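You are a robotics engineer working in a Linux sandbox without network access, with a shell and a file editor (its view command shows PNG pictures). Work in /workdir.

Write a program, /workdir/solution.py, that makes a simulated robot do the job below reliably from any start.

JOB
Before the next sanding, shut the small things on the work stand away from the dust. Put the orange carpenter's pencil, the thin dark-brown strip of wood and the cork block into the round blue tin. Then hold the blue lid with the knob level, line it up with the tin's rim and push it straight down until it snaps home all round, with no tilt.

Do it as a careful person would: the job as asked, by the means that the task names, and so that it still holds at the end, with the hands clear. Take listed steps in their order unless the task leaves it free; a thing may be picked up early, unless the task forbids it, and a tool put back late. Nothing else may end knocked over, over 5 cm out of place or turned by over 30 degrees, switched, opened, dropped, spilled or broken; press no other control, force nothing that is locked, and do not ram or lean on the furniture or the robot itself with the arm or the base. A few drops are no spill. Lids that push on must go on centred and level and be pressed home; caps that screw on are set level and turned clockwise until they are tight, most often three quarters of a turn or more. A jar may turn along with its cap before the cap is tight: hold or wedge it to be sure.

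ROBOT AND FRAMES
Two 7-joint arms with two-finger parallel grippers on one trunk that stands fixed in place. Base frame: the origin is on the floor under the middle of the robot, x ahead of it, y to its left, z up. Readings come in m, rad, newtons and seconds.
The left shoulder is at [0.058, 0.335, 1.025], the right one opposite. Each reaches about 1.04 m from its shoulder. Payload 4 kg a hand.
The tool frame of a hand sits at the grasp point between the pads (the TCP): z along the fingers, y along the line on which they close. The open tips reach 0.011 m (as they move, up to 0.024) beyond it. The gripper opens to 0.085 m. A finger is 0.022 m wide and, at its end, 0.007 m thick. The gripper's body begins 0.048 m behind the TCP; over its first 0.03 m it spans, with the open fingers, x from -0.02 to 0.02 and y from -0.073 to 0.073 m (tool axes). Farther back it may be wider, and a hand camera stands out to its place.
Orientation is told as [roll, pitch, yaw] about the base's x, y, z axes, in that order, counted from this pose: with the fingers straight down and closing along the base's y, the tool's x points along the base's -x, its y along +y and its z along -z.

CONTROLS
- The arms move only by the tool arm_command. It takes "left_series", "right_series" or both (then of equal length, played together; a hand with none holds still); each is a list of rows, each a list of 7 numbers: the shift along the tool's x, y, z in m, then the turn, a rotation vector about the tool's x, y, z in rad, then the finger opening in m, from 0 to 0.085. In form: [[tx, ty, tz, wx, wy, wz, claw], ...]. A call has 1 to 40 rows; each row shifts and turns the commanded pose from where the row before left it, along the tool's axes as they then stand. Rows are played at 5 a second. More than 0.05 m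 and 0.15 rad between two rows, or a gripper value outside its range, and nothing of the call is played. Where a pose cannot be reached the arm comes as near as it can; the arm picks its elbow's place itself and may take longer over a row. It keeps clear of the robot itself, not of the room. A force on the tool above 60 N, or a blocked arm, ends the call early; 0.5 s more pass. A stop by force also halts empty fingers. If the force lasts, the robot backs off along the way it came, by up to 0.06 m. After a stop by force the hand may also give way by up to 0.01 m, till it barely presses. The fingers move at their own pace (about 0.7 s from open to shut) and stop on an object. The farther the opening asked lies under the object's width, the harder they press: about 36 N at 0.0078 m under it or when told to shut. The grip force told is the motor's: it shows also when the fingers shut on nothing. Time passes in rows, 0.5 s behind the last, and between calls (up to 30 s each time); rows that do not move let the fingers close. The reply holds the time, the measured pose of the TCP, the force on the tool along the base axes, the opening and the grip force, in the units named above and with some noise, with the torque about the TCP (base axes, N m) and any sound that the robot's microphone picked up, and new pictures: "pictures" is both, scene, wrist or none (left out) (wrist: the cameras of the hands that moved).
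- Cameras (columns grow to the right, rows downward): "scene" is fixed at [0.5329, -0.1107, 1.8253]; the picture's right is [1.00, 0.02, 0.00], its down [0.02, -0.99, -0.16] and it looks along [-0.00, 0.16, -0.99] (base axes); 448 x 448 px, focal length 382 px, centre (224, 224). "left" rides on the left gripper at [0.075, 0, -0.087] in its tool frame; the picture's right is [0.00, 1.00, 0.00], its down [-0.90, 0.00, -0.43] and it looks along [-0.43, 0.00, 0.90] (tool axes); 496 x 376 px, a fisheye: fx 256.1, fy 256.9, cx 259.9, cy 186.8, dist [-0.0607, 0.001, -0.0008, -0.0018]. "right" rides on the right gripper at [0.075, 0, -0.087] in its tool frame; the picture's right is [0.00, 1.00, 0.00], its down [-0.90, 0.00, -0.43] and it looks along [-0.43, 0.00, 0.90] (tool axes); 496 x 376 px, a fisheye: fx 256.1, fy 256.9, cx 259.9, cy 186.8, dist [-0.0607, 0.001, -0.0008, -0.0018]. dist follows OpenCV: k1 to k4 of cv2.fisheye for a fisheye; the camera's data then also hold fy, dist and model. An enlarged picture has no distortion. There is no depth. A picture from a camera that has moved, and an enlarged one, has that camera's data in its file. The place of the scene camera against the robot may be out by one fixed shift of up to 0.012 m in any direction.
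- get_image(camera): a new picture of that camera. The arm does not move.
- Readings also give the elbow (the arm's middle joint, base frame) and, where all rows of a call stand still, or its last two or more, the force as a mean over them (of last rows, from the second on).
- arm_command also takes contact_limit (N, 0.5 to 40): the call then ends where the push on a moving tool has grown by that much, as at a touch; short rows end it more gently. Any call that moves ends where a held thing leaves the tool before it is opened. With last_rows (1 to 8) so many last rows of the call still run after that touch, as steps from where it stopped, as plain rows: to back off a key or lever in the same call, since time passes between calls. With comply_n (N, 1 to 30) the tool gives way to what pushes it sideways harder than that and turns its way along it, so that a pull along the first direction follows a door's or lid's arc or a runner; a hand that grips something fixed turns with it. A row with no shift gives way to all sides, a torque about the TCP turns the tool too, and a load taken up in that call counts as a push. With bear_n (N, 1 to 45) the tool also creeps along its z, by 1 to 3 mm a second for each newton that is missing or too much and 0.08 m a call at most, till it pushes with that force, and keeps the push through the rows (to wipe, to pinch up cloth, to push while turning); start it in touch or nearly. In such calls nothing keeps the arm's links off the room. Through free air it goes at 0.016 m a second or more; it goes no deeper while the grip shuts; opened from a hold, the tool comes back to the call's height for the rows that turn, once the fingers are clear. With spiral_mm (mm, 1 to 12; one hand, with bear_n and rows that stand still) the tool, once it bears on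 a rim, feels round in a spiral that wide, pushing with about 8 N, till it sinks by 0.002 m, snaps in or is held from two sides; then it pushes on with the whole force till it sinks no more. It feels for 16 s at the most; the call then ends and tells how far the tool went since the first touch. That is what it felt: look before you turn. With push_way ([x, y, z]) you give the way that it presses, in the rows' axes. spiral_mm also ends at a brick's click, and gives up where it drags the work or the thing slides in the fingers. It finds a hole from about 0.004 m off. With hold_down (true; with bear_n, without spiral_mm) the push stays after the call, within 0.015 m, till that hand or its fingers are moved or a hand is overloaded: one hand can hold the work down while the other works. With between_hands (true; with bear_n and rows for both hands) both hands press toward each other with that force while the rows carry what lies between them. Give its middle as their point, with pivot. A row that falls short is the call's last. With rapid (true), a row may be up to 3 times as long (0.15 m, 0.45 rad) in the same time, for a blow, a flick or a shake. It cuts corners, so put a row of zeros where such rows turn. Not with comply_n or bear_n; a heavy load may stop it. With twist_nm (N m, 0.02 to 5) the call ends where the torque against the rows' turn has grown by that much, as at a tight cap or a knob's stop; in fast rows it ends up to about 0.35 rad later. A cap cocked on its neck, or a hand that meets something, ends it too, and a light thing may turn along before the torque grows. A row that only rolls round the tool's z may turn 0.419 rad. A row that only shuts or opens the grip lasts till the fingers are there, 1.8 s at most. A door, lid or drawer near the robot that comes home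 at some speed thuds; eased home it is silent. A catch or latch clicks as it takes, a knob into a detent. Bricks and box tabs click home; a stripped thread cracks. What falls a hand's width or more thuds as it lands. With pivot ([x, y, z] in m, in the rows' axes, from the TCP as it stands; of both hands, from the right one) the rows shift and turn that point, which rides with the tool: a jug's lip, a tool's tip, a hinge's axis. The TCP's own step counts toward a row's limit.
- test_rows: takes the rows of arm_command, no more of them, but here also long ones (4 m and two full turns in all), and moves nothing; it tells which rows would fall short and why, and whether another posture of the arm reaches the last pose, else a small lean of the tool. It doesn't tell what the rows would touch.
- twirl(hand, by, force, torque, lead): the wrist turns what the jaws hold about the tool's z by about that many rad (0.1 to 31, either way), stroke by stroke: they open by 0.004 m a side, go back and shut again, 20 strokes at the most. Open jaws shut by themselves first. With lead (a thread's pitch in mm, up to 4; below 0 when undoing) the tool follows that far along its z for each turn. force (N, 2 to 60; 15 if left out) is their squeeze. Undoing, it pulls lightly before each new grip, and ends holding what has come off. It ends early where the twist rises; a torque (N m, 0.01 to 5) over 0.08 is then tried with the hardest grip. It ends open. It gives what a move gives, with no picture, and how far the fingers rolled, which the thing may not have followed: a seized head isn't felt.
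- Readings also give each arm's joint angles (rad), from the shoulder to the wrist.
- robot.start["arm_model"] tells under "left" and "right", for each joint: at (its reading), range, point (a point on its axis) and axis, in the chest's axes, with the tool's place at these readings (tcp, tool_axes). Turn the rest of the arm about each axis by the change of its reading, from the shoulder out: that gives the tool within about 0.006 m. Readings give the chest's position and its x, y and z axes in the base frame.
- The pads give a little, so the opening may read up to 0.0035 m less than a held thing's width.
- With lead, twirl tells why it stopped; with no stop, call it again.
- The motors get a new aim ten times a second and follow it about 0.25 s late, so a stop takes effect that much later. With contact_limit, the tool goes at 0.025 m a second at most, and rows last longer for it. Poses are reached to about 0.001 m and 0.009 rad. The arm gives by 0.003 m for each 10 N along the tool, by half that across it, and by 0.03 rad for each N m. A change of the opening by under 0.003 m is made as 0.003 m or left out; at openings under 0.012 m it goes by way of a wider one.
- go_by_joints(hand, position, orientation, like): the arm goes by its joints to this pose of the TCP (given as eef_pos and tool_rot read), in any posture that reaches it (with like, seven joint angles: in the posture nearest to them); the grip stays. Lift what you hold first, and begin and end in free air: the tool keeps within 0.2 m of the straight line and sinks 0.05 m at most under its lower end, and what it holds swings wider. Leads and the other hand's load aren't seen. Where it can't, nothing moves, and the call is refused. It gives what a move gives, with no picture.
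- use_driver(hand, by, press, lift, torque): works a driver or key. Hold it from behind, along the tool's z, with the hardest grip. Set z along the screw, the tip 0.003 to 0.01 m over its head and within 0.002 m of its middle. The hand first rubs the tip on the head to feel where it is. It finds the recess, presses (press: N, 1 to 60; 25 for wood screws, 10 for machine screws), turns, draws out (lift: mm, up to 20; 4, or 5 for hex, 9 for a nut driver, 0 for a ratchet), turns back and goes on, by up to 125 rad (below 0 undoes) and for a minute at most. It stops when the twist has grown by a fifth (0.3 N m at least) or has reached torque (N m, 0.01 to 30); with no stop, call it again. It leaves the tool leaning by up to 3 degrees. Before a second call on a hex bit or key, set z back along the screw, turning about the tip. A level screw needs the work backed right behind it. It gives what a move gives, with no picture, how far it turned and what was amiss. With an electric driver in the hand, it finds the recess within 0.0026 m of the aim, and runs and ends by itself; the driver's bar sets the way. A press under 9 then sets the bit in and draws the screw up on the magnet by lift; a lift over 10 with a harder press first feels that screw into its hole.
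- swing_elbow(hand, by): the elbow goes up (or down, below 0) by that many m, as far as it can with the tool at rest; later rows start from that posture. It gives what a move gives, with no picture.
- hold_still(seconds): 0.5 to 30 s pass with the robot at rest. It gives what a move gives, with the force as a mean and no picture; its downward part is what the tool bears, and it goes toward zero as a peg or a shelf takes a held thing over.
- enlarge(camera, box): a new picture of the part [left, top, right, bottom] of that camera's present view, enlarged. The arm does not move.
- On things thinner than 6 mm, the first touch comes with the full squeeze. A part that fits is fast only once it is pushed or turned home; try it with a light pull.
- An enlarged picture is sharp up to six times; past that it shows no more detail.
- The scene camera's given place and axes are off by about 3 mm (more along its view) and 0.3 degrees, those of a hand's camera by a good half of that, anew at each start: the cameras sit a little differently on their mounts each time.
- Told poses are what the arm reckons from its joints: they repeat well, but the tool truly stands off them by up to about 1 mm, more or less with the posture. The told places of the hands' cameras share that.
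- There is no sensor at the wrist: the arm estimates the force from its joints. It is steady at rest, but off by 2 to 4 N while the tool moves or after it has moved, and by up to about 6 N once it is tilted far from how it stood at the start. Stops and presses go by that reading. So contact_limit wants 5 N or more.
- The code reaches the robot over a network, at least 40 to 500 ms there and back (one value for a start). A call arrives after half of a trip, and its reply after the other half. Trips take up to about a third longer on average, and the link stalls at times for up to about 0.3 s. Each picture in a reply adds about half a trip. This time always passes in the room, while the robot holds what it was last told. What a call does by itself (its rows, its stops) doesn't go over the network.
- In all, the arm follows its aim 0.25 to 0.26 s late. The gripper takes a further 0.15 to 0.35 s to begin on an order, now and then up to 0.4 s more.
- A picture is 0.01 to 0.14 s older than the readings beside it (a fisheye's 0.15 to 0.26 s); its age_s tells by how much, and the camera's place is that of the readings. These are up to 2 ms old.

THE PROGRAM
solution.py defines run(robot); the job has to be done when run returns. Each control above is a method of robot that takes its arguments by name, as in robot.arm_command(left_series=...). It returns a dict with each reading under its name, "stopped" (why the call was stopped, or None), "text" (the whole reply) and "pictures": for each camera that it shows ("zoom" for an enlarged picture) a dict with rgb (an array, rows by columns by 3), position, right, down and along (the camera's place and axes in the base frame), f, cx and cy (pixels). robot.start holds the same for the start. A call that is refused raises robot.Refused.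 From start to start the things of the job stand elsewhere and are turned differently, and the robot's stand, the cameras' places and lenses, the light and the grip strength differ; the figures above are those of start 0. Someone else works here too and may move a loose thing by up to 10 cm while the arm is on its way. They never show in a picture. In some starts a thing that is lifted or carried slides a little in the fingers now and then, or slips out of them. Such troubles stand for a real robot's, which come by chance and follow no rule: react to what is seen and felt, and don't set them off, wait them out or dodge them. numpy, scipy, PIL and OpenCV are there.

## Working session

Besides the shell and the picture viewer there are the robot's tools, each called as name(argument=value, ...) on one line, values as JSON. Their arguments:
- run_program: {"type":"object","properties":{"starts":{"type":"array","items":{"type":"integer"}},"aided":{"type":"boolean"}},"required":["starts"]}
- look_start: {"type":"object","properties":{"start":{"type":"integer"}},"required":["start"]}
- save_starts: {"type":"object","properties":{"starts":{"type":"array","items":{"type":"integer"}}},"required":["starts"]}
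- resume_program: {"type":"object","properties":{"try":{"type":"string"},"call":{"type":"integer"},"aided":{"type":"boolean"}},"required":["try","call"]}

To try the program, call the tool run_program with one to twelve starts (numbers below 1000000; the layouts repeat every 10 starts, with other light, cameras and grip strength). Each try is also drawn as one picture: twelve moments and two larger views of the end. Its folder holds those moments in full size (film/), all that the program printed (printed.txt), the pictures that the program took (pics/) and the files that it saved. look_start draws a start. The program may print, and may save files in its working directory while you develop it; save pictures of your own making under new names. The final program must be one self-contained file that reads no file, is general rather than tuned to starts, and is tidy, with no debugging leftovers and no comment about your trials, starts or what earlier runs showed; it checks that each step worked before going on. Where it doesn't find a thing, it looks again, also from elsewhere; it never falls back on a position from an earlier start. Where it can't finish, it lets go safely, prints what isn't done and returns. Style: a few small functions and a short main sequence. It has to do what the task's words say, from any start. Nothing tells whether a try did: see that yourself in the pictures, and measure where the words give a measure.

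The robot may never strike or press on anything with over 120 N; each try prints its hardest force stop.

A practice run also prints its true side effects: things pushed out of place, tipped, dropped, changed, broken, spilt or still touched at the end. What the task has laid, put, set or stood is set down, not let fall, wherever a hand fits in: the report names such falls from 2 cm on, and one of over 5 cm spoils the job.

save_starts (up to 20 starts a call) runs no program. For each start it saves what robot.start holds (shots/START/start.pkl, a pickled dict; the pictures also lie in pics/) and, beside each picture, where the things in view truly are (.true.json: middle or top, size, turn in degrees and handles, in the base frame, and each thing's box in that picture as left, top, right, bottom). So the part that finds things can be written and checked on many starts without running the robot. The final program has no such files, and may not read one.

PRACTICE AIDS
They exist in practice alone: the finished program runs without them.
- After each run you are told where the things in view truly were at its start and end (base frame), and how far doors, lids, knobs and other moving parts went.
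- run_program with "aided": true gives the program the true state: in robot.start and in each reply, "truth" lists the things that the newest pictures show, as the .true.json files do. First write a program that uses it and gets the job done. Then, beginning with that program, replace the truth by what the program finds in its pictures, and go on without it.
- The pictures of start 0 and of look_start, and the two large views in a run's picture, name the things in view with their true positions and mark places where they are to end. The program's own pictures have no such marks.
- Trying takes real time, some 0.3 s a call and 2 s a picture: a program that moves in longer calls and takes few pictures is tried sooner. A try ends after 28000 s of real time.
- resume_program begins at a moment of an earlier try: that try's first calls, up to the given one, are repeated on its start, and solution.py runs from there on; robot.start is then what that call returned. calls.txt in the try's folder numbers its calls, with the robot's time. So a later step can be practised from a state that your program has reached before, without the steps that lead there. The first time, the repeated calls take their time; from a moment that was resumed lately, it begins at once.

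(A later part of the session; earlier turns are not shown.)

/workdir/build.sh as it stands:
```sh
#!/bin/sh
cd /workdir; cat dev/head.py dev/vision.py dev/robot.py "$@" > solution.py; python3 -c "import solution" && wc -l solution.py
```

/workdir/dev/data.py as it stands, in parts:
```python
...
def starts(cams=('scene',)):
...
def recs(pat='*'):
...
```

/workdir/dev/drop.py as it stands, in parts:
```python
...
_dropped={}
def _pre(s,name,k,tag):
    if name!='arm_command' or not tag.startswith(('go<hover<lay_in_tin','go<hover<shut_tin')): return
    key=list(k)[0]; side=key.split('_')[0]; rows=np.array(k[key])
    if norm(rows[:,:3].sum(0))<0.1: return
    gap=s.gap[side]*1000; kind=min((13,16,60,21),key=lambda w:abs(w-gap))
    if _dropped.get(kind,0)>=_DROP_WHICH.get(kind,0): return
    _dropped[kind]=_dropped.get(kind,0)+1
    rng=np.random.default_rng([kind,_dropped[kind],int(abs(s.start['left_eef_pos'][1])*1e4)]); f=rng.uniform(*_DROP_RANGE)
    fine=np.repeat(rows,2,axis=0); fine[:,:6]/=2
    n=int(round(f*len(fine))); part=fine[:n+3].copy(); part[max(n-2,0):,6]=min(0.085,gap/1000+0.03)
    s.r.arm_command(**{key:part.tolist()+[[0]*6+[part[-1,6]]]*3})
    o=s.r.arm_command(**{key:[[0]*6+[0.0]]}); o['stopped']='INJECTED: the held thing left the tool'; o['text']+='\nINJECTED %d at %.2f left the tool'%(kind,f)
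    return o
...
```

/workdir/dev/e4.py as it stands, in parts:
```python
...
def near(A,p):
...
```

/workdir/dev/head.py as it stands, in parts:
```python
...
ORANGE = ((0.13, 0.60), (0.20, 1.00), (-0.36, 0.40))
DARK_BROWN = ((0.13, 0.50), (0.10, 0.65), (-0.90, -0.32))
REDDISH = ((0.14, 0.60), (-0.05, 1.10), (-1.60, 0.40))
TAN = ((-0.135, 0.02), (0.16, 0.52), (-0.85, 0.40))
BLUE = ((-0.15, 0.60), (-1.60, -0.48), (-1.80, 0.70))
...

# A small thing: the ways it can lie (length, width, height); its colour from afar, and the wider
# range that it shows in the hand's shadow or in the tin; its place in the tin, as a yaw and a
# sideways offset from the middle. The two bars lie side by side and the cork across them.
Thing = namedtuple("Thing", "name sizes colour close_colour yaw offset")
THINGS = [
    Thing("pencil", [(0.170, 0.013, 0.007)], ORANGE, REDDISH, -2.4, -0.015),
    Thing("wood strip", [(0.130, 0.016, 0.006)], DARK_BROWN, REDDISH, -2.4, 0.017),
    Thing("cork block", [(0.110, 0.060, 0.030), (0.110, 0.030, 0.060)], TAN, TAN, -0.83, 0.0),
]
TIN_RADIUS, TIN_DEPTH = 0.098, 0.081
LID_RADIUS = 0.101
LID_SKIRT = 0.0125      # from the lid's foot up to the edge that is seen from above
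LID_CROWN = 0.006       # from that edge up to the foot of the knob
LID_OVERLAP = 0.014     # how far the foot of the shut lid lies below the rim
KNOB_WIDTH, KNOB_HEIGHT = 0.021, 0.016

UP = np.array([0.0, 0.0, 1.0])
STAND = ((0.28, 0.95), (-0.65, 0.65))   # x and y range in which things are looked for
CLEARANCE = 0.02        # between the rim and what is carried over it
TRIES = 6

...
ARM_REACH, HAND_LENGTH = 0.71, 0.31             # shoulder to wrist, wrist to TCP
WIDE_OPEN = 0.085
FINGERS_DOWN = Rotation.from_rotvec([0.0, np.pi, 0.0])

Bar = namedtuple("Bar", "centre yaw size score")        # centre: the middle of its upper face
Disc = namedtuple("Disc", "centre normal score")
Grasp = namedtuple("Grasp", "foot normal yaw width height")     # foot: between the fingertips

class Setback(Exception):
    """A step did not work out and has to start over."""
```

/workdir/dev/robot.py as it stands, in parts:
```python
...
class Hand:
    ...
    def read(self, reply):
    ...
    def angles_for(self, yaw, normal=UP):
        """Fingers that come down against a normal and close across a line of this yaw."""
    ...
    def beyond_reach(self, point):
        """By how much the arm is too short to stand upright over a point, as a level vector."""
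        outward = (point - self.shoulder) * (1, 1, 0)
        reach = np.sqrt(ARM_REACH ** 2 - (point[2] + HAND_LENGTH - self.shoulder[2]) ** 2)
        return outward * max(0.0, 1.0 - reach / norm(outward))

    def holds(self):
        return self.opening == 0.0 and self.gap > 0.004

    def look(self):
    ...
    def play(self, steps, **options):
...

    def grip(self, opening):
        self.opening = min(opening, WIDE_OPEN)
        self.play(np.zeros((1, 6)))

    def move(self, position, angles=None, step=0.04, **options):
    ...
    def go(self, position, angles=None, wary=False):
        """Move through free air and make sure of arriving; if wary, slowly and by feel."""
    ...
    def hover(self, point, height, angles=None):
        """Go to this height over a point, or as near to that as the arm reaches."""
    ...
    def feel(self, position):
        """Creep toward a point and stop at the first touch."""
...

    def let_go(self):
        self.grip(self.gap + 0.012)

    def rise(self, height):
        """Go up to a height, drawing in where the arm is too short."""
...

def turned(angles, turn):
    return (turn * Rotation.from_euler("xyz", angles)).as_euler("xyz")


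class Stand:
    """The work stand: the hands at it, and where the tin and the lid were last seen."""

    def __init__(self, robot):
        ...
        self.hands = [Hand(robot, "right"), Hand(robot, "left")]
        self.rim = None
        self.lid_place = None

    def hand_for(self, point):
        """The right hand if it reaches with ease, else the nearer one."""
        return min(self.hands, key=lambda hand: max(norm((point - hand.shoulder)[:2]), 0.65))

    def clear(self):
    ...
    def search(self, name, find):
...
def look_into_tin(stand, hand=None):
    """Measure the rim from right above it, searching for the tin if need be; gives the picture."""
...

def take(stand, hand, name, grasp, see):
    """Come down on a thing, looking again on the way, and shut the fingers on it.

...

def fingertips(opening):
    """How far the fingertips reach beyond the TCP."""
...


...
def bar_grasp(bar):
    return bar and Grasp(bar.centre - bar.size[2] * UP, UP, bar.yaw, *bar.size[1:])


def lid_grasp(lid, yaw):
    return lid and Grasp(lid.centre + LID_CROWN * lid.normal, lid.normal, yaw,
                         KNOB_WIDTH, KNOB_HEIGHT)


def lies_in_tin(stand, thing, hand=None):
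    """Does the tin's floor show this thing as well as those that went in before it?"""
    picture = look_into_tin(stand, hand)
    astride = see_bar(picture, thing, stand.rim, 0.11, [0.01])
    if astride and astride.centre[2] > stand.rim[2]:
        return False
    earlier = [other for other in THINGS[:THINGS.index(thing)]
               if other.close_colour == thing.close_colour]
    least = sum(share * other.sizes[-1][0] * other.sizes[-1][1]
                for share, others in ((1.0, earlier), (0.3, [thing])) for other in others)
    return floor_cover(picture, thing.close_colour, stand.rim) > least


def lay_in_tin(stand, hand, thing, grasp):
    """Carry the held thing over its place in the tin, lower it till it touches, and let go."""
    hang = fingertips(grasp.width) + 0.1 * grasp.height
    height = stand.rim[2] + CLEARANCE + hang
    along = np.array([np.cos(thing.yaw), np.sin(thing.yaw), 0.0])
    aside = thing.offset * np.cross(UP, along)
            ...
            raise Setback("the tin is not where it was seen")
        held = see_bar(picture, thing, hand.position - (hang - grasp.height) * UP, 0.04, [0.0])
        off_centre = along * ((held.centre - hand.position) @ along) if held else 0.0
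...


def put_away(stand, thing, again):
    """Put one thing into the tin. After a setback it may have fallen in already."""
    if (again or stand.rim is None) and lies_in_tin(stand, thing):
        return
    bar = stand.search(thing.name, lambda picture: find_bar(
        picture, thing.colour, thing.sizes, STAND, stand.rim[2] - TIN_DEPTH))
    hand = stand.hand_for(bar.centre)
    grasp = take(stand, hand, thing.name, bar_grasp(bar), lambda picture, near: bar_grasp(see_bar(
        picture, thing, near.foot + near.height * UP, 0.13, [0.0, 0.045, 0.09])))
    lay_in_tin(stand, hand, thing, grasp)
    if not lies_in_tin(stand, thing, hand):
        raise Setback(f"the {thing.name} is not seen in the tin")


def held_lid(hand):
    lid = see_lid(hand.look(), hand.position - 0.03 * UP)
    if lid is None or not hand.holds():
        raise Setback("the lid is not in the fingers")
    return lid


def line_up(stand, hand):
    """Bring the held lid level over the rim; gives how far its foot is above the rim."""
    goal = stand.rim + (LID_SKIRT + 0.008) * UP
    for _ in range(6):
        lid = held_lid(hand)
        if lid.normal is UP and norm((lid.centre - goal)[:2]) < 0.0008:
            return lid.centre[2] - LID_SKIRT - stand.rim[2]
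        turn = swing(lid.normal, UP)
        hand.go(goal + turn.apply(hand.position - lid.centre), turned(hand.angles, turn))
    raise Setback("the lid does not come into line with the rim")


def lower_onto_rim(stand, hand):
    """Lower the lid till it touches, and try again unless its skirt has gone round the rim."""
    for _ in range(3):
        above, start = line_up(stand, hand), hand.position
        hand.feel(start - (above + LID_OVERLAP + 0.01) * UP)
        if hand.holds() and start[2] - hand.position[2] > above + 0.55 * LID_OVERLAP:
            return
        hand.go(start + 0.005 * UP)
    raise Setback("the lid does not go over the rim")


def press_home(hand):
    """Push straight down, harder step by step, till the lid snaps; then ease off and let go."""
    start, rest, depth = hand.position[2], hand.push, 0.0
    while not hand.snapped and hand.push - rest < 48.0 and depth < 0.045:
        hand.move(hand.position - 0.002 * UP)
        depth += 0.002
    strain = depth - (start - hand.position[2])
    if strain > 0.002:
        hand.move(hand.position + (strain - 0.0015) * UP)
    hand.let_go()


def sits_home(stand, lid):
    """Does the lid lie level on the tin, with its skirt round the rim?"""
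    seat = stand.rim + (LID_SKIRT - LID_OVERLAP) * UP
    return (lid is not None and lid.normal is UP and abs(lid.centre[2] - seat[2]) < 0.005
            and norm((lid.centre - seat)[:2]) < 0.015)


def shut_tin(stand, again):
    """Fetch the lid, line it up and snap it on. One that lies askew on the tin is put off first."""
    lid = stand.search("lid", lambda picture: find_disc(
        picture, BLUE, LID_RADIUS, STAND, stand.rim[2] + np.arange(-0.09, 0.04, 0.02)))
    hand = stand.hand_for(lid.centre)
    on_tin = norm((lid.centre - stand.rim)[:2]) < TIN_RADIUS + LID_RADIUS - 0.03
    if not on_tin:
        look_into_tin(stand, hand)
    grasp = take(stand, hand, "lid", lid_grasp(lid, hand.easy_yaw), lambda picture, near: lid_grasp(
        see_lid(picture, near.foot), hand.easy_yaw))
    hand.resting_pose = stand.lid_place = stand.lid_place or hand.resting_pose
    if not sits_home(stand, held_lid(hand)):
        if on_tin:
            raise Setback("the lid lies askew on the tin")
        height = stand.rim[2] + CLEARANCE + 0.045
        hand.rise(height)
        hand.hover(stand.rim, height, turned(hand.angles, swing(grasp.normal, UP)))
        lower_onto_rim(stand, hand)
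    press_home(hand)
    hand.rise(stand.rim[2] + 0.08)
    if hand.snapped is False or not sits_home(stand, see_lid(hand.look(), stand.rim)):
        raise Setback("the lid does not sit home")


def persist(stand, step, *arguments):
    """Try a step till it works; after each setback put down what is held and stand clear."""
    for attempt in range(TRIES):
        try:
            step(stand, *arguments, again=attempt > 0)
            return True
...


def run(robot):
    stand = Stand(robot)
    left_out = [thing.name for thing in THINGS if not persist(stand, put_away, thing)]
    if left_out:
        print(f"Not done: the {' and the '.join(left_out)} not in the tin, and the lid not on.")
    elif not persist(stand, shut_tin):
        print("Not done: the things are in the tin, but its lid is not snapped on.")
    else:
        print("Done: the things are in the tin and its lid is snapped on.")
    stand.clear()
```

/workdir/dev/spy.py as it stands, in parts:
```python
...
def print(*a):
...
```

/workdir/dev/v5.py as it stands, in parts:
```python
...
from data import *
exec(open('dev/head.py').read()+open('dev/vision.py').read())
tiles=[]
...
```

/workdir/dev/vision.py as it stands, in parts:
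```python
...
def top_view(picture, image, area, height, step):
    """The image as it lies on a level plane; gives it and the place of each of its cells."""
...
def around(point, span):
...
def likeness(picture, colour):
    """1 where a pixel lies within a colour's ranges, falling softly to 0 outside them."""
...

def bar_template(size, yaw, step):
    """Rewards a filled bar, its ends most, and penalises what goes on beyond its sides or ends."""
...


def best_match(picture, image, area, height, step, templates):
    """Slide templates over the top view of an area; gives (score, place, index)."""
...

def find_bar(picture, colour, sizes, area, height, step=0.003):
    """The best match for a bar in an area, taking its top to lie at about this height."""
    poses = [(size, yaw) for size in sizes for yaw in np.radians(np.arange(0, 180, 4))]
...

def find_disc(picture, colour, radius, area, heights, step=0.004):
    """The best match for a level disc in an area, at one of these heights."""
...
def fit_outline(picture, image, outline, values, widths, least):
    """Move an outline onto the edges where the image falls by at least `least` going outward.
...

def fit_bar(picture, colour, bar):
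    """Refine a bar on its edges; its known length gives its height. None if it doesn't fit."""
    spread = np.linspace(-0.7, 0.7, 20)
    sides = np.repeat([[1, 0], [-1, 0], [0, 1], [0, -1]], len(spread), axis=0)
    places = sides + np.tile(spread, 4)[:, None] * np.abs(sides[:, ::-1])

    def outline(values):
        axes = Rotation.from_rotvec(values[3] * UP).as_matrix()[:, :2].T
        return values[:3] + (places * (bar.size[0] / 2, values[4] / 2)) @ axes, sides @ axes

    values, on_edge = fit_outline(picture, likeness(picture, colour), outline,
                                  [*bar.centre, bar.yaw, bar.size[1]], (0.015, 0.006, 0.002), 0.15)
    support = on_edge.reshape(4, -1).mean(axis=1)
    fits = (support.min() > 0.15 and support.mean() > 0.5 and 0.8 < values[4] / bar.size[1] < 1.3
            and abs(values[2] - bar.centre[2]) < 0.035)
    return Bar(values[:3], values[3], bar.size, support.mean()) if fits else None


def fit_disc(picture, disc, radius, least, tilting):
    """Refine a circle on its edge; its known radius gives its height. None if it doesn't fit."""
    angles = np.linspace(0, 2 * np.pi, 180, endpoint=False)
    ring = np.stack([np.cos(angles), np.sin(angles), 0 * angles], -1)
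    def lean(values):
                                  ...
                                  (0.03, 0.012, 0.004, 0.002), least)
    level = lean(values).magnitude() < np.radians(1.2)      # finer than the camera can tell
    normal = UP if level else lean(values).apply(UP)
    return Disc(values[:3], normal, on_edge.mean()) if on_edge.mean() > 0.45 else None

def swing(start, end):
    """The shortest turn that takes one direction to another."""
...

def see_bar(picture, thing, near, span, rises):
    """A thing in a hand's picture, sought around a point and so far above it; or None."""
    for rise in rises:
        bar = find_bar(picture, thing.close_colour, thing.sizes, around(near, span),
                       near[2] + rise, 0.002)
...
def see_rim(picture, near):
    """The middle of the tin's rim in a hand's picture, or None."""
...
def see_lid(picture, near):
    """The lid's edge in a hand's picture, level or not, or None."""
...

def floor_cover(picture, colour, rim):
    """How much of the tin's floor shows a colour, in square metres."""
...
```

```bash
cd /workdir && cp -r dev dev_old && python3 - <<'E'
import re
h=open('dev/head.py').read()
h=h.replace('''    Thing("pencil", [(0.170, 0.013, 0.007)], ORANGE, REDDISH, -2.4, -0.015),
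    Thing("wood strip", [(0.130, 0.016, 0.006)], DARK_BROWN, REDDISH, -2.4, 0.017),
    Thing("cork block", [(0.110, 0.060, 0.030), (0.110, 0.030, 0.060)], TAN, TAN, -0.83, 0.0),
''','''    Thing("pencil", (0.170, 0.013, 0.007), ORANGE, REDDISH, -2.4, -0.015),
    Thing("wood strip", (0.130, 0.016, 0.006), DARK_BROWN, REDDISH, -2.4, 0.017),
    Thing("cork block", (0.110, 0.060, 0.030), TAN, TAN, -0.83, 0.0),
''').replace('"name sizes colour','"name size colour').replace("the ways it can lie (length, width, height)","its length, width and height")
h=h.replace('''Bar = namedtuple("Bar", "centre yaw size score")        # centre''','''Bar = namedtuple("Bar", "centre normal yaw size score")         # centre''')
open('dev/head.py','w').write(h)
v=open('dev/vision.py').read()
a=v.index('def find_bar'); b=v.index('def find_disc')
v=v[:a]+'''def find_bar(picture, colour, size, area, height, step=0.003):
    """The best match for a bar, flat or on edge, taking its top to lie at about this height."""
    poses = [(yaw, (size[0], *section)) for yaw in np.radians(np.arange(0, 180, 4))
             for section in (size[1:], size[:0:-1])]
    score, centre, index = best_match(picture, likeness(picture, colour), area, height, step,
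                                      [bar_template(*pose, step) for pose in poses])
    return Bar(centre, UP, *poses[index], score)


'''+v[b:]
v=v.replace('def bar_template(size, yaw, step)','def bar_template(yaw, size, step)')
a=v.index('def fit_bar'); b=v.index('def fit_disc')
v=v[:a]+'''def fit_bar(picture, colour, bar):
    """Refine a bar on its edges; its length gives its height and its taper its slope. Or None."""
    spread = np.linspace(-0.7, 0.7, 20)
    sides = np.repeat([[1, 0, 0], [-1, 0, 0], [0, 1, 0], [0, -1, 0]], len(spread), axis=0)
    places = sides + np.tile(spread, 4)[:, None] * np.abs(sides[:, [1, 0, 2]])

    def outline(values):
        axes = Rotation.from_euler("yz", [values[5], values[3]])
        return values[:3] + axes.apply(places * (bar.size[0], values[4], 0) / 2), axes.apply(sides)

    values, on_edge = fit_outline(picture, likeness(picture, colour), outline,
                                  [*bar.centre, bar.yaw, bar.size[1], 0.0], (0.015, 0.006, 0.002), 0.15)
    support = on_edge.reshape(4, -1).mean(axis=1)
    fits = (support.min() > 0.15 and support.mean() > 0.5 and 0.8 < values[4] / bar.size[1] < 1.3
            and abs(values[2] - bar.centre[2]) < 0.035)
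    global LAST; LAST=values,support
    normal = Rotation.from_euler("yz", [values[5], values[3]]).apply(UP)
    return Bar(values[:3], normal, values[3], bar.size, support.mean()) if fits else None


'''+v[b:]
v=v.replace('thing.sizes','thing.size')
open('dev/vision.py','w').write(v)
E
cat > dev/t7.py <<'E'
import sys,time; sys.path.insert(0,'dev')
from data import *
exec(open('dev/head.py').read()+open('dev/vision.py').read())
np.set_printoptions(precision=1,suppress=True,linewidth=170)
TH=dict(zip(('pencil','strip','cork'),THINGS))
S={};last=None
for r in recs(sys.argv[1]):
    if not r['tag'].startswith('look<take<put_away'): continue
    pic=r['pic'];T=r['T']; p=pic['position']+pic['along']*(pic['position'][2]-.77)/-pic['along'][2]
    k=min((k for k in TH if k in T),key=lambda k:norm((T[k]['centre']-p)[:2]))
    t=T[k]; tilt=min(t['tilt'],180-t['tilt']); c=np.array(t['centre']); c[2]+=TH[k].size[1 if tilt>60 else 2]/2
    close=pic['position'][2]-c[2]<0.23
    key=(r['id'].split(':')[0],k,tuple(np.round(c,2)),close)
    if key in S: continue
    b=see_bar(pic,TH[k],np.r_[c[:2],.78] if not close else c,0.13,[0,.045,.09])
    S[key]=(tilt,b and [*((b.centre-c)*1000),np.degrees(np.arccos(b.normal[2])),LAST[0][4]*1000,b.score])
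    if tilt>2 or not b: print(r['id'],r['n'],k,'close' if close else 'far','tilt',tilt,c*1000,b and np.array(S[key][1]),b and b.size, LAST[1] if not b else '')
for k in TH:
  for close in (False,True):
    v=np.array([s[1] for key,s in S.items() if key[1]==k and key[3]==close and s[0]<=2 and s[1]])
    print(k,close,len(v),v.min(0),v.max(0))
E
python3 dev/t7.py '01[01]*'
```

```text
011_start21:8 31 pencil far tilt 7 [ 605.  -149.   773.5] [11.3  2.7 25.5  2.1 13.6  0.9] (0.17, 0.013, 0.007) 
011_start21:9 34 pencil close tilt 7 [ 605.  -149.   773.5] [15.2  2.6 10.5  8.9 13.3  0.9] (0.17, 0.013, 0.007) 
011_start21:31 131 strip far tilt 13 [529. -92. 779.] [-0.8 -0.6  9.5  1.1 16.3  1. ] (0.13, 0.016, 0.006) 
011_start23:41 131 strip far tilt 7 [ 567. -123.  790.] [ 0.   0.7  4.9  0.3 16.4  0.9] (0.13, 0.016, 0.006) 
011_start23:42 134 strip close tilt 7 [ 567. -123.  790.] [ 0.9  0.9  4.7  1.2 15.9  0.9] (0.13, 0.016, 0.006) 
011_start23:74 271 cork far tilt 9 [546. 136. 795.] [ 3.2  1.5  9.9  4.1 56.5  0.9] (0.11, 0.06, 0.03) 
011_start25:9 34 pencil far tilt 15 [535.  -55.  780.5] [-1.2  1.2  5.6  2.2 14.9  0.9] (0.17, 0.013, 0.007) 
011_start25:10 37 pencil close tilt 15 [535.  -55.  780.5] [ 2.4  1.7 -1.3 12.4 14.4  0.9] (0.17, 0.013, 0.007) 
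011_start26:8 31 pencil far tilt 12 [529.    8.  780.5] [-2.   1.2  8.   0.6 15.   1. ] (0.17, 0.013, 0.007) 
pencil False 18 [-2.6 -2.1 -3.   0.9 13.3  0.9] [ 2.6  5.7  8.8  2.1 14.6  1. ]
pencil True 20 [-3.9 -1.3 -5.9  0.6 13.   0.9] [ 6.   5.3  8.6 13.9 16.4  1. ]
strip False 23 [-3.9 -3.3 -9.4  0.  14.   0.9] [ 2.4  2.9  4.   2.  16.7  1. ]
strip True 23 [-3.2 -2.3 -7.4  0.  14.7  0.9] [ 1.8  4.7  7.9  5.2 16.5  1. ]
cork False 17 [-4.3 -4.4 -8.8  0.2 59.2  1. ] [ 3.1  2.6  0.8  3.3 60.3  1. ]
cork True 17 [-3.6 -6.6 -8.7  0.5 57.2  0.9] [ 3.3  2.3  4.   1.4 58.8  1. ]
```

```bash
cd /workdir && python3 - <<'E'
h=open('dev/head.py').read()
h=h.replace('''Bar = namedtuple("Bar", "centre normal yaw size score")         # centre''','''Bar = namedtuple("Bar", "centre yaw size score")        # centre''')
h=h.replace('''WIDE_OPEN = 0.085
''','''HAND_OUTLINE = [(0.095, 0, 0), (-0.04, 0, 0)] + [(x, y, 0) for x in (-0.02, 0.02) for y in (-0.07, 0.07)]
WIDE_OPEN = 0.085
''')
h=h.replace("TRIES = 6","TRIES = 8")
open('dev/head.py','w').write(h)
v=open('dev/vision.py').read(); o=open('dev_old/vision.py').read()
v=v.replace('return Bar(centre, UP, *poses[index], score)','return Bar(centre, *poses[index], score)')
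v=v[:v.index('def fit_bar')]+o[o.index('def fit_bar'):o.index('def fit_disc')]+v[v.index('def fit_disc'):]
v=v[:v.index('def floor_cover')]+'''def cover(picture, colour, centre, radii):
    """How much of a level ring shows a colour, in square metres."""
    view, plane = top_view(picture, likeness(picture, colour), around(centre, radii[1]),
                           centre[2], 0.001)
    radius = norm(plane - centre, axis=-1)
    return np.sum(view[(radii[0] < radius) & (radius < radii[1])] > 0.5) * 0.001 ** 2


'''
open('dev/vision.py','w').write(v)
E
cat > dev/t8.py <<'E'
import sys,time; sys.path.insert(0,'dev')
from data import *
exec(open('dev/head.py').read()+open('dev/vision.py').read())
np.set_printoptions(precision=2,suppress=True,linewidth=170)
S={}
for r in recs(sys.argv[1]):
    if not r['tag'].startswith('look<look_into_tin'): continue
    pic=r['pic'];T=r['T']; c=np.array(T['tin']['centre']);c[2]=.859
    rim=see_rim(pic,c)
    if rim is None: print('norim',r['id']); continue
    st=[]
    for k in ('pencil','strip','cork'):
        if k in T and norm((T[k]['centre']-c)[:2])<.1: st.append(k[0]+('^' if T[k]['centre'][2]>.83 else '|' if 60<T[k]['tilt']<120 else ''))
    fl=rim-(TIN_DEPTH-.007)*UP
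    S.setdefault(''.join(st),[]).append([cover(pic,col,*a)*1e4 for a in ((fl,(0,TIN_RADIUS)),(rim,(TIN_RADIUS-.005,TIN_RADIUS-.002))) for col in (REDDISH,TAN)])
for k,v in sorted(S.items()): v=np.array(v); print(f'{k:8}',len(v),v.min(0),v.max(0))
E
python3 dev/t8.py '01[01]*'
cat > dev/t9.py <<'E'
import sys,time; sys.path.insert(0,'dev')
from data import *
exec(open('dev/head.py').read()+open('dev/vision.py').read())
np.set_printoptions(precision=2,suppress=True,linewidth=170)
TH=dict(zip(('pencil','strip','cork'),THINGS)); S={}
for r in list(starts())+[r for r in recs('010*') if r['cam']=='scene']:
    for k,th in TH.items():
        if k not in r['T']: continue
        t=r['T'][k]
        if norm((np.array(t['centre'])-r['T']['tin']['centre'])[:2])<.1: continue
        t0=time.process_time(); b=find_bar(r['pic'],th.colour,th.size,STAND,.778); e=norm((b.centre-t['centre'])[:2])
        S.setdefault((k,r['tag'][:5],e<.02),[]).append([b.score,e*1000,b.size[1]*1000,time.process_time()-t0])
for k,v in sorted(S.items()): v=np.array(v); print(k,len(v),v.min(0),v.max(0))
E
python3 dev/t9.py
```

```text
norim 011_start22:59
norim 011_start22:64
norim 011_start22:65
norim 011_start22:70
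norim 011_start22:71
norim 011_start22:76
norim 011_start22:77
norim 011_start22:82
norim 011_start22:83
norim 011_start22:88
         59 [0. 0. 0. 0.] [0. 0. 0. 0.]
c|       1 [ 0.   49.14  0.    0.  ] [ 0.   49.14  0.    0.  ]
p        14 [20.58  0.    0.    0.  ] [21.83  0.07  0.03  0.  ]
p^       2 [0.   0.   1.35 0.  ] [0.09 0.   1.38 0.  ]
ps       13 [37.45  0.    0.    0.  ] [41.05  0.03  0.12  0.  ]
psc      27 [18.19 76.75  0.    0.  ] [25.19 81.35  0.65  0.  ]
s        31 [17.93  0.    0.    0.  ] [19.73  0.    0.    0.  ]
sc       1 [ 9.03 75.43  0.    0.  ] [ 9.03 75.43  0.    0.  ]
('cork', 'start', np.True_) 40 [ 0.6   0.   60.    0.17] [ 0.98 11.31 60.    0.34]
('cork', 'views', np.True_) 41 [ 0.86  0.   60.    0.17] [ 0.98 11.18 60.    0.25]
('pencil', 'start', np.True_) 40 [0.79 1.   7.   0.15] [ 0.94 14.14 13.    0.29]
('pencil', 'views', np.True_) 20 [ 0.75  1.41 13.    0.15] [ 0.94 10.44 13.    0.19]
('strip', 'start', np.True_) 40 [ 0.85  1.   16.    0.17] [ 0.97 15.26 16.    0.32]
('strip', 'views', np.True_) 31 [ 0.86  3.16 16.    0.17] [ 0.96 11.7  16.    0.24]
```

```bash
cd /workdir && cat > dev/t10.py <<'E'
import sys,time; sys.path.insert(0,'dev')
from data import *
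from PIL import Image
exec(open('dev/head.py').read()+open('dev/vision.py').read())
ims=[]
for r in recs('01[01]*'):
    if not r['tag'].startswith('look<look_into_tin'): continue
    pic=r['pic'];T=r['T']; c=np.array(T['tin']['centre']);c[2]=.859
    rim=see_rim(pic,c)
    if rim is None: continue
    a=cover(pic,REDDISH,rim,(TIN_RADIUS-.005,TIN_RADIUS-.002))*1e4
    if a>.04:
        print(r['id'],r['cam'],round(a,2),end='; ')
        if len(ims)<6 and (a>.3 or len(ims)<2):
            im=pic['rgb'].copy(); im[likeness(pic,REDDISH)>.5]=(0,255,0); ims.append(im)
while len(ims)<6: ims.append(ims[0]*0)
Image.fromarray(np.vstack([np.hstack(ims[:3]),np.hstack(ims[3:])])).save('pics/a.png')
E
python3 dev/t10.py
```

```text
010_start0:17 left 0.45; 010_start10:12 right 0.12; 010_start10:17 left 0.65; 010_start11:12 right 0.1; 010_start11:17 left 0.61; 010_start12:17 left 0.57; 010_start13:6 right 1.35; 010_start13:21 left 0.32; 010_start14:17 left 0.27; 010_start15:12 right 0.05; 010_start15:17 left 0.45; 010_start2:12 right 0.05; 010_start2:17 left 0.3; 010_start8:17 left 0.44; 010_start9:12 right 0.11; 010_start9:17 left 0.39; 011_start24:6 right 1.38; 011_start25:30 left 0.37; 
```

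View /workdir/pics/a.png

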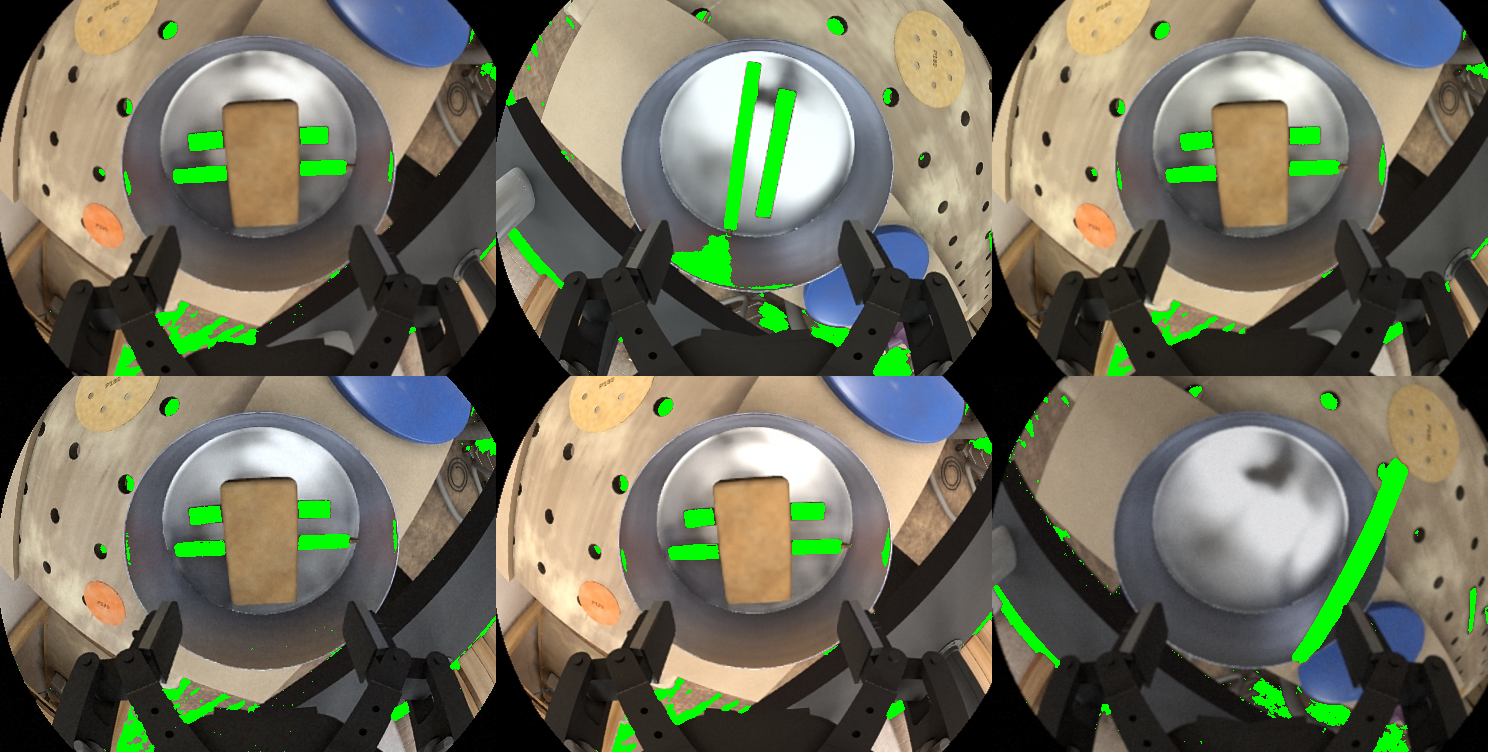

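```bash
cd /workdir && python3 - <<'E'
v=open('dev/vision.py').read(); o=open('dev_old/vision.py').read()
v=v[:v.index('def cover')]+o[o.index('def floor_cover'):]
v=v.replace('''    poses = [(yaw, (size[0], *section)) for yaw in np.radians(np.arange(0, 180, 4))
             for section in (size[1:], size[:0:-1])]
''','''    poses = [(yaw, way) for yaw in np.radians(np.arange(0, 180, 4)) for way in ways_to_lie(size)]
''')
v=v.replace('''def find_bar(''','''def ways_to_lie(size):
    length, width, height = size
    return (length, width, height), (length, height, width)


def find_bar(''').replace("for a bar, flat or on edge, taking","for a bar in an area, taking")
v=v.replace('''    fits = (support.min() > 0.15 and support.mean() > 0.5 and 0.8 < values[4] / bar.size[1] < 1.3
            and abs(values[2] - bar.centre[2]) < 0.035)
    return Bar(values[:3], values[3], bar.size, support.mean()) if fits else None
''','''    size = min(ways_to_lie(bar.size), key=lambda way: abs(values[4] - way[1]))
    fits = (support.min() > 0.15 and support.mean() > 0.5 and 0.8 < values[4] / size[1] < 1.45
            and abs(values[2] - bar.centre[2]) < 0.04)
    return Bar(values[:3], values[3], size, support.mean()) if fits else None
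''')
open('dev/vision.py','w').write(v)

r=open('dev/robot.py').read()
def rep(a,b):
    global r
    assert r.count(a)==1,a
    r=r.replace(a,b)
rep("self.gap > 0.004","self.gap > 0.003")
rep('''    def let_go(self):
        self.grip(self.gap + 0.012)
''','''    def let_go(self, sink=0.0):
        """Open the fingers a little, bearing down by so much while they part."""
        self.opening = min(self.gap + 0.012, WIDE_OPEN)
        self.play([[0.0, 0.0, sink, 0.0, 0.0, 0.0]])
''')
rep('''    def grip(self, opening):
        self.opening = min(opening, WIDE_OPEN)
''','''    def shut(self):
        self.opening = 0.0
''')
rep('''        self.rim = None
        self.lid_place = None
''','''        self.rim = None
        self.lid_place = None
        self.covered = {}               # how much of the tin's floor showed each colour so far
''')
a=r.index('def take('); b=r.index('def fingertips')
r=r[:a]+'''def survey(stand, hand, name, grasp, see):
    """Go high over a thing and measure it; see(picture, grasp) gives the grasp anew, or None."""
    hand.opening = min(grasp.size[1] + 0.022, WIDE_OPEN)
    hand.hover(grasp.foot, stand.rim[2] + 0.12, hand.angles_for(grasp.yaw))
    grasp = see(hand.look(), grasp)
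    if grasp is None:
        raise Setback(f"the {name} is not where it was seen")
    return grasp


def take(stand, hand, name, grasp, see):
    """Come down on a thing, look at it once more, feel for what it lies on and shut the fingers."""
    _, width, height = grasp.size
    hand.opening = min(width + 0.022, WIDE_OPEN)
    axis = unit(grasp.normal - hand.beyond_reach(grasp.foot + 0.05 * UP) / HAND_LENGTH)
    angles, ready = hand.angles_for(grasp.yaw, axis), (height + 0.04) * axis
    hand.hover(grasp.foot + ready, stand.rim[2] + 0.10, angles)
    hand.go(grasp.foot + ready, angles, wary=True)

    closer = see(hand.look(), grasp)
    if (closer is None or norm(level(closer.foot - grasp.foot)) > 0.02
            or abs(np.sin(closer.yaw - grasp.yaw)) > 0.15):
        raise Setback(f"the {name} has moved")
    hand.go(closer.foot + ready, angles)
    overshoot = 0.006 if closer.foot[2] > stand.rim[2] - 0.025 else 0.045     # no floor on the rim
    hand.feel(closer.foot + (fingertips(hand.opening) - overshoot) * axis)
    hand.move(hand.position + (fingertips(width) - fingertips(hand.opening) + 0.1 * height) * axis)
    hand.shut()
    if not hand.holds() or min(abs(hand.gap - width), abs(hand.gap - height)) > 0.005:
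        hand.let_go()
        raise Setback(f"the fingers did not get hold of the {name}")
    hand.resting_pose = hand.position, hand.angles
    return closer


def hemmed_in(stand, hand, grasp):
    """Would the hand meet the tin on its way down to a thing that lies beside it?"""
    outline = (Rotation.from_euler("xyz", hand.angles_for(grasp.yaw)) * FINGERS_DOWN).apply(HAND_OUTLINE)
    outward = grasp.foot - stand.rim
    return (outward[2] < -0.04 and norm(level(outward)) > TIN_RADIUS
            and norm(level(outward + outline), axis=1).min() < TIN_RADIUS)


def draw_clear(stand, hand, grasp):
    """Press the shut fingers on a thing's far end and slide it away from the tin."""
    length, _, height = grasp.size
    along = heading(grasp.yaw) * np.copysign(1.0, heading(grasp.yaw) @ (grasp.foot - stand.rim))
    spot = grasp.foot + max(length / 2 - 0.012 - height, 0.0) * along + height * UP
    outward = unit(level(spot - stand.rim))
    spot += 0.004 * outward + fingertips(0.0) * UP
    hand.shut()
    hand.move(np.r_[spot[:2], hand.position[2]], [0.0, 0.0, np.arctan2(-outward[1], -outward[0])])
    hand.feel(spot - 0.04 * UP)
    hand.move(hand.position + 0.08 * unit(outward + (0.8, 0.0, 0.0)), step=0.004, bear_n=7)
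    hand.rise(stand.rim[2] + 0.06)


'''+r[b:]
rep('''    return bar and Grasp(bar.centre - bar.size[2] * UP, UP, bar.yaw, *bar.size[1:])''','''    return bar and Grasp(bar.centre - bar.size[2] * UP, UP, bar.yaw, bar.size)''')
rep('''    return lid and Grasp(lid.centre + LID_CROWN * lid.normal, lid.normal, yaw,
                         KNOB_WIDTH, KNOB_HEIGHT)''','''    return lid and Grasp(lid.centre + LID_CROWN * lid.normal, lid.normal, yaw, KNOB_SIZE)''')
a=r.index('def lies_in_tin('); b=r.index('def lay_in_tin')
r=r[:a]+'''def lies_in_tin(stand, thing, hand=None):
    """Does the tin's floor show more of this thing's colour than it did, with none on the rim?"""
    picture = look_into_tin(stand, hand)
    astride = see_bar(picture, thing, stand.rim, 0.11, [0.01])
    if astride and astride.centre[2] > stand.rim[2]:
        return False
    cover = floor_cover(picture, thing.close_colour, stand.rim)
    if cover < stand.covered.get(thing.close_colour, 0.0) + 0.5 * thing.size[0] * thing.size[2]:
        return False
    stand.covered[thing.close_colour] = cover
    return True


'''+r[b:]
rep('''    hang = fingertips(grasp.width) + 0.1 * grasp.height
''','''    hang = fingertips(grasp.size[1]) + 0.1 * grasp.size[2]
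''')
rep("along = np.array([np.cos(thing.yaw), np.sin(thing.yaw), 0.0])","along = heading(thing.yaw)")
rep("(hang - grasp.height)","(hang - grasp.size[2])")
a=r.index('def put_away('); b=r.index('def held_lid')
r=r[:a]+'''def put_away(stand, thing, again):
    """Put one thing into the tin. After a setback it may have fallen in already."""
    def see(picture, near):
        top = near.foot + near.size[2] * UP
        return bar_grasp(see_bar(picture, thing, top, 0.13, [0.0, 0.045, 0.09]))

    if (again or stand.rim is None) and lies_in_tin(stand, thing):
        return
    bar = stand.search(thing.name, lambda picture: find_bar(
        picture, thing.colour, thing.size, STAND, stand.rim[2] - TIN_DEPTH))
    hand = stand.hand_for(bar.centre)
    grasp = survey(stand, hand, thing.name, bar_grasp(bar), see)
    if hemmed_in(stand, hand, grasp):
        draw_clear(stand, hand, grasp)
        raise Setback(f"the {thing.name} lay too close to the tin")
    lay_in_tin(stand, hand, thing, take(stand, hand, thing.name, grasp, see))
    if not lies_in_tin(stand, thing, hand):
        raise Setback(f"the {thing.name} is not seen in the tin")


'''+r[b:]
a=r.index('def line_up('); b=r.index('def sits_home')
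r=r[:a]+'''def line_up(stand, hand):
    """Bring the held lid level over the rim; gives the way from there to its seat."""
    for _ in range(6):
        lid = held_lid(hand)
        to_seat = stand.rim + LID_SEAT * UP - lid.centre
        if lid.normal is UP and norm(level(to_seat)) < 0.0015:
            return to_seat
        turn = swing(lid.normal, UP)
        goal = stand.rim + (LID_SKIRT + 0.008) * UP
        hand.go(goal + turn.apply(hand.position - lid.centre), turned(hand.angles, turn))
    raise Setback("the lid does not come into line with the rim")


def lower_onto_rim(stand, hand):
    """Lower the lid till it touches, and try again unless its skirt has gone round the rim."""
    for _ in range(3):
        to_seat, start = line_up(stand, hand), hand.position
        hand.feel(start + 1.4 * to_seat)
        if hand.holds() and hand.position[2] < start[2] + to_seat[2] + 0.0063:
            return
        hand.go(start + 0.005 * UP)
    raise Setback("the lid does not go over the rim")


def press_home(hand):
    """Push straight down, harder step by step, till the lid snaps."""
    for _ in range(20):
        if hand.snapped or hand.push > 46.0:
            return
        hand.move(hand.position - 0.002 * UP)


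'''+r[b:]
rep("    seat = stand.rim + (LID_SKIRT - LID_OVERLAP) * UP\n","    seat = stand.rim + LID_SEAT * UP\n")
rep("norm((lid.centre - seat)[:2])","norm(level(lid.centre - seat))")
a=r.index('def shut_tin('); b=r.index('def persist')
r=r[:a]+'''def shut_tin(stand, again):
    """Fetch the lid, line it up and snap it on. One that lies askew on the tin is put off first."""
    def see(picture, near):
        return lid_grasp(see_lid(picture, near.foot), hand.easy_yaw)

    lid = stand.search("lid", lambda picture: find_disc(
        picture, BLUE, LID_RADIUS, STAND, stand.rim[2] + np.arange(-0.09, 0.04, 0.02)))
    hand = stand.hand_for(lid.centre)
    on_tin = norm(level(lid.centre - stand.rim)) < TIN_RADIUS + LID_RADIUS - 0.03
    if not on_tin:
        look_into_tin(stand, hand)
    grasp = take(stand, hand, "lid", survey(stand, hand, "lid", lid_grasp(lid, hand.easy_yaw), see), see)
    hand.resting_pose = stand.lid_place = stand.lid_place or hand.resting_pose
    if not sits_home(stand, held_lid(hand)):
        if on_tin:
            raise Setback("the lid lies askew on the tin")
        height = stand.rim[2] + CLEARANCE + 0.045
        hand.rise(height)
        hand.hover(stand.rim, height, turned(hand.angles, swing(grasp.normal, UP)))
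        lower_onto_rim(stand, hand)
    press_home(hand)
    hand.let_go(sink=0.002)
    press_home(hand)        # with the fingertips, if it popped off as they let go
    hand.rise(stand.rim[2] + 0.08)
    if hand.snapped is False or not sits_home(stand, see_lid(hand.look(), stand.rim)):
        raise Setback("the lid does not sit home")


'''+r[b:]
a=r.index('def run(')
r=r[:a]+'''def run(robot):
    stand = Stand(robot)
    for index, thing in enumerate(THINGS):
        if not persist(stand, put_away, thing):
            left_out = ", ".join(other.name for other in THINGS[index:])
            print(f"Not done: the lid is not on, and these are not in the tin: {left_out}.")
            return
    if persist(stand, shut_tin):
        stand.clear()
        print("Done: the things are in the tin and its lid is snapped on.")
    else:
        print("Not done: the things are in the tin, but its lid is not snapped on.")
'''
rep("outward = (point - self.shoulder) * (1, 1, 0)","outward = level(point - self.shoulder)")
rep("max(norm((point - hand.shoulder)[:2]), 0.65)","max(norm(level(point - hand.shoulder)), 0.65)")
rep('''def turned(angles, turn):
    return (turn * Rotation.from_euler("xyz", angles)).as_euler("xyz")


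''','')
open('dev/robot.py','w').write(r)

v=open('dev/vision.py').read()
sw=v[v.index('def swing'):v.index('def see_bar')]
v=v.replace(sw,'')
v=v.replace('''    level = lean(values).magnitude() < np.radians(1.2)      # finer than the camera can tell
    normal = UP if level else lean(values).apply(UP)''','''    flat = lean(values).magnitude() < np.radians(1.2)       # finer than the camera can tell
    normal = UP if flat else lean(values).apply(UP)''')
v='''# ---------------------------------------------------------------- geometry

def unit(vector):
    return vector / norm(vector)


def level(vector):
    return vector * (1.0, 1.0, 0.0)


def heading(yaw):
    return np.array([np.cos(yaw), np.sin(yaw), 0.0])


'''+sw+'''def turned(angles, turn):
    """Roll, pitch and yaw after a further turn."""
    return (turn * Rotation.from_euler("xyz", angles)).as_euler("xyz")


'''+v
open('dev/vision.py','w').write(v)
h=open('dev/head.py').read()
h=h.replace('''LID_OVERLAP = 0.014     # how far the foot of the shut lid lies below the rim
KNOB_WIDTH, KNOB_HEIGHT = 0.021, 0.016
''','''LID_SEAT = -0.0015      # from the tin's rim up to that edge when the lid is home
KNOB_SIZE = (0.021, 0.021, 0.016)
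''').replace('"foot normal yaw width height")     # foot','"foot normal yaw size")     # foot')
open('dev/head.py','w').write(h)
E
sed -i 's/^def _pre(s,name,k,tag):/def _pre(s,name,k,tag):/' dev/drop.py; ./build.sh dev/spy.py; grep -n "^2[0-9] \|^1[89] " runs/011_start22/calls.txt | head -8; grep -n "INJ" runs/011_start2[1236]/log.txt | cut -c1-90
```

```text
773 solution.py
18:18 47.0 s arm_command
19:19 51.7 s arm_command
20:20 53.4 s arm_command
21:21 54.9 s arm_command
22:22 56.7 s arm_command
23:23 62.5 s go_by_joints
24:24 66.9 s arm_command
25:25 67.4 s get_image
runs/011_start21/log.txt:34:21 53 r go<hover<lay_in_tin [0.5569, -0.1202, 0.9059] [0.002, 
runs/011_start21/log.txt:36:## Setback: the right hand did not get there: INJECTED: the he
runs/011_start21/log.txt:170:121 295 r go<hover<lay_in_tin [0.4779, -0.0426, 0.9048] [0.00
runs/011_start21/log.txt:172:## Setback: the right hand did not get there: INJECTED: the h
runs/011_start21/log.txt:272:191 494 l go<hover<lay_in_tin [0.4319, 0.0076, 0.9026] [-0.00
runs/011_start21/log.txt:274:## Setback: the left hand did not get there: INJECTED: the he
runs/011_start22/log.txt:31:19 53 r go<hover<lay_in_tin [0.4643, 0.0212, 0.9028] [0.009, 0
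runs/011_start22/log.txt:33:## Setback: the right hand did not get there: INJECTED: the he
runs/011_start22/log.txt:175:121 336 r go<hover<lay_in_tin [0.4877, 0.0361, 0.9033] [-0.00
runs/011_start22/log.txt:178:## Setback: the right hand did not get there: INJECTED: the h
runs/011_start22/log.txt:371:223 602 l go<hover<lay_in_tin [0.5258, 0.0671, 0.8993] [0.0, 
runs/011_start22/log.txt:373:## Setback: the left hand did not get there: INJECTED: the he
runs/011_start23/log.txt:34:21 45 r go<hover<lay_in_tin [0.545, -0.0556, 0.9057] [0.0, -0.
runs/011_start23/log.txt:36:## Setback: the right hand did not get there: INJECTED: the he
runs/011_start23/log.txt:160:121 297 r go<hover<lay_in_tin [0.5157, -0.0599, 0.9055] [0.00
runs/011_start23/log.txt:162:## Setback: the right hand did not get there: INJECTED: the h
runs/011_start23/log.txt:388:261 592 l go<hover<lay_in_tin [0.496, 0.0992, 0.9035] [0.0, 0
runs/011_start23/log.txt:390:## Setback: the left hand did not get there: INJECTED: the he
runs/011_start26/log.txt:34:21 54 r go<hover<lay_in_tin [0.4779, 0.0574, 0.9065] [0.002, 0
runs/011_start26/log.txt:36:## Setback: the right hand did not get there: INJECTED: the he
runs/011_start26/log.txt:138:91 273 r go<hover<lay_in_tin [0.4435, 0.0865, 0.9051] [0.004,
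runs/011_start26/log.txt:140:## Setback: the right hand did not get there: INJECTED: the h
runs/011_start26/log.txt:393:261 685 l go<hover<lay_in_tin [0.4726, 0.117, 0.9022] [-0.005
runs/011_start26/log.txt:394:## Setback: the left hand did not get there: INJECTED: the he
```

resume_program(try="011_start22", call=20, aided=true)

```text
start 22: the program ran to its end; ended at 486 s after 139 calls; force stops 0; side effects: none; picture: runs/013_start22/film.png
truly, at the start (base frame, m): carpenter's pencil middle [0.662, -0.17, 0.759], turned -172.0 degrees; biscuit tin top [0.44, 0.05, 0.778], turned 180.0 degrees; sapele offcut middle [0.695, -0.276, 0.759], turned -117.0 degrees; cork block middle [0.7, 0.25, 0.771], turned 180.0 degrees; biscuit tin middle [0.44, 0.05, 0.816], turned 180.0 degrees; orbital sander switch middle [0.48, -0.42, 0.92], turned to 0.1 degrees (shut 0.0, open 50.0); lid middle [0.45, -0.2, 0.791], turned 180.0 degrees; orbital sander middle [0.464, -0.417, 0.841], turned -100.0 degrees; long MDF board middle [0.45, -0.19, 0.765], turned -79.0 degrees; 120 grit sanding disc middle [0.545, 0.275, 0.757], turned -160.0 degrees
truly, at the end (base frame, m): carpenter's pencil middle [0.429, 0.063, 0.781], turned -137.0 degrees; biscuit tin top [0.44, 0.05, 0.778], turned 180.0 degrees; sapele offcut middle [0.695, -0.276, 0.759], turned -117.0 degrees; cork block middle [0.7, 0.25, 0.771], turned 180.0 degrees; biscuit tin middle [0.44, 0.05, 0.816], turned 180.0 degrees; orbital sander switch middle [0.48, -0.42, 0.92], turned to -0.0 degrees (shut 0.0, open 50.0); orbital sander middle [0.464, -0.417, 0.841], turned -100.0 degrees; 120 grit sanding disc middle [0.475, -0.755, 0.757], turned -140.0 degrees; 180 grit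 sanding disc middle [0.6, -0.76, 0.757], turned 180.0 degrees; cordless work light switch middle [0.796, -0.61, 0.842], turned to -0.0 degrees (shut 0.0, open 50.0); work light's battery pack release key middle [0.774, -0.475, 0.802], turned to -0.0 degrees (shut 0.0, open 14.0); cordless work light middle [0.786, -0.549, 0.796], turned -171.0 degrees; work light's battery pack middle [0.765, -0.417, 0.799], turned -171.0 degrees; 120 grit sanding disc middle [0.545, 0.275, 0.757], turned -160.0 degrees
truly, parts that move: orbital sander switch turns from 0 (shut) to 50 (open) degrees: 0.1 at the start, 0 to 0.1 on the way, -0 at the end; cordless work light switch turns from 0 (shut) to 50 (open) degrees: -0 at the start, -0 to -0 on the way, -0 at the end; work light's battery pack release key turns from 0 (shut) to 14 (open) degrees: -0 at the start, -0 to -0 on the way, -0 at the end
Setback: the pencil lay too close to the tin
Setback: the pencil lay too close to the tin
Setback: the pencil lay too close to the tin
Setback: the pencil lay too close to the tin
Setback: the pencil is not seen in the tin
Setback: the pencil is nowhere to be seen
Setback: the pencil is nowhere to be seen
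Setback: the pencil is nowhere to be seen
Not done: the lid is not on, and these are not in the tin: pencil, wood strip, cork block.
```

resume_program(try="011_start26", call=22, aided=true)

```text
start 26: the program ran to its end; ended at 472 s after 143 calls; force stops 0; side effects: worn disc was pushed out of place; picture: runs/014_start26/film.png
truly, at the start (base frame, m): carpenter's pencil middle [0.662, -0.12, 0.759], turned -172.0 degrees; biscuit tin top [0.44, 0.1, 0.778], turned 180.0 degrees; sapele offcut middle [0.675, -0.22, 0.759], turned -176.0 degrees; cork block middle [0.706, 0.263, 0.771], turned -89.0 degrees; biscuit tin middle [0.44, 0.1, 0.816], turned 180.0 degrees; orbital sander switch middle [0.48, -0.37, 0.92], turned to 0.1 degrees (shut 0.0, open 50.0); lid middle [0.45, -0.15, 0.791], turned 180.0 degrees; orbital sander middle [0.464, -0.367, 0.841], turned -100.0 degrees; long MDF board middle [0.45, -0.14, 0.765], turned -79.0 degrees
truly, at the end (base frame, m): carpenter's pencil middle [0.43, 0.112, 0.781], turned -137.0 degrees; biscuit tin top [0.44, 0.1, 0.778], turned 180.0 degrees; sapele offcut middle [0.675, -0.22, 0.759], turned -176.0 degrees; cork block middle [0.706, 0.263, 0.771], turned -89.0 degrees; biscuit tin middle [0.44, 0.1, 0.816], turned 180.0 degrees; orbital sander switch middle [0.48, -0.37, 0.92], turned to -0.0 degrees (shut 0.0, open 50.0); 120 grit sanding disc middle [0.475, -0.705, 0.757], turned -140.0 degrees; orbital sander middle [0.464, -0.367, 0.841], turned -100.0 degrees; 180 grit sanding disc middle [0.6, -0.71, 0.757], turned 180.0 degrees; cordless work light switch middle [0.796, -0.56, 0.842], turned to -0.0 degrees (shut 0.0, open 50.0); 120 grit sanding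 disc middle [0.545, 0.325, 0.757], turned -160.0 degrees; cordless work light middle [0.786, -0.499, 0.796], turned -171.0 degrees; work light's battery pack release key middle [0.774, -0.425, 0.802], turned to -0.0 degrees (shut 0.0, open 14.0)
truly, parts that move: orbital sander switch turns from 0 (shut) to 50 (open) degrees: 0.1 at the start, 0 to 0.1 on the way, -0 at the end; cordless work light switch turns from 0 (shut) to 50 (open) degrees: -0 at the start, -0 to -0 on the way, -0 at the end; work light's battery pack release key turns from 0 (shut) to 14 (open) degrees: -0 at the start, -0 to -0 on the way, -0 at the end
Setback: the pencil lay too close to the tin
Setback: the pencil lay too close to the tin
Setback: the pencil lay too close to the tin
Setback: the pencil is not seen in the tin
Setback: the pencil is nowhere to be seen
Setback: the pencil is nowhere to be seen
Setback: the pencil is nowhere to be seen
Setback: the pencil is nowhere to be seen
Not done: the lid is not on, and these are not in the tin: pencil, wood strip, cork block.
```

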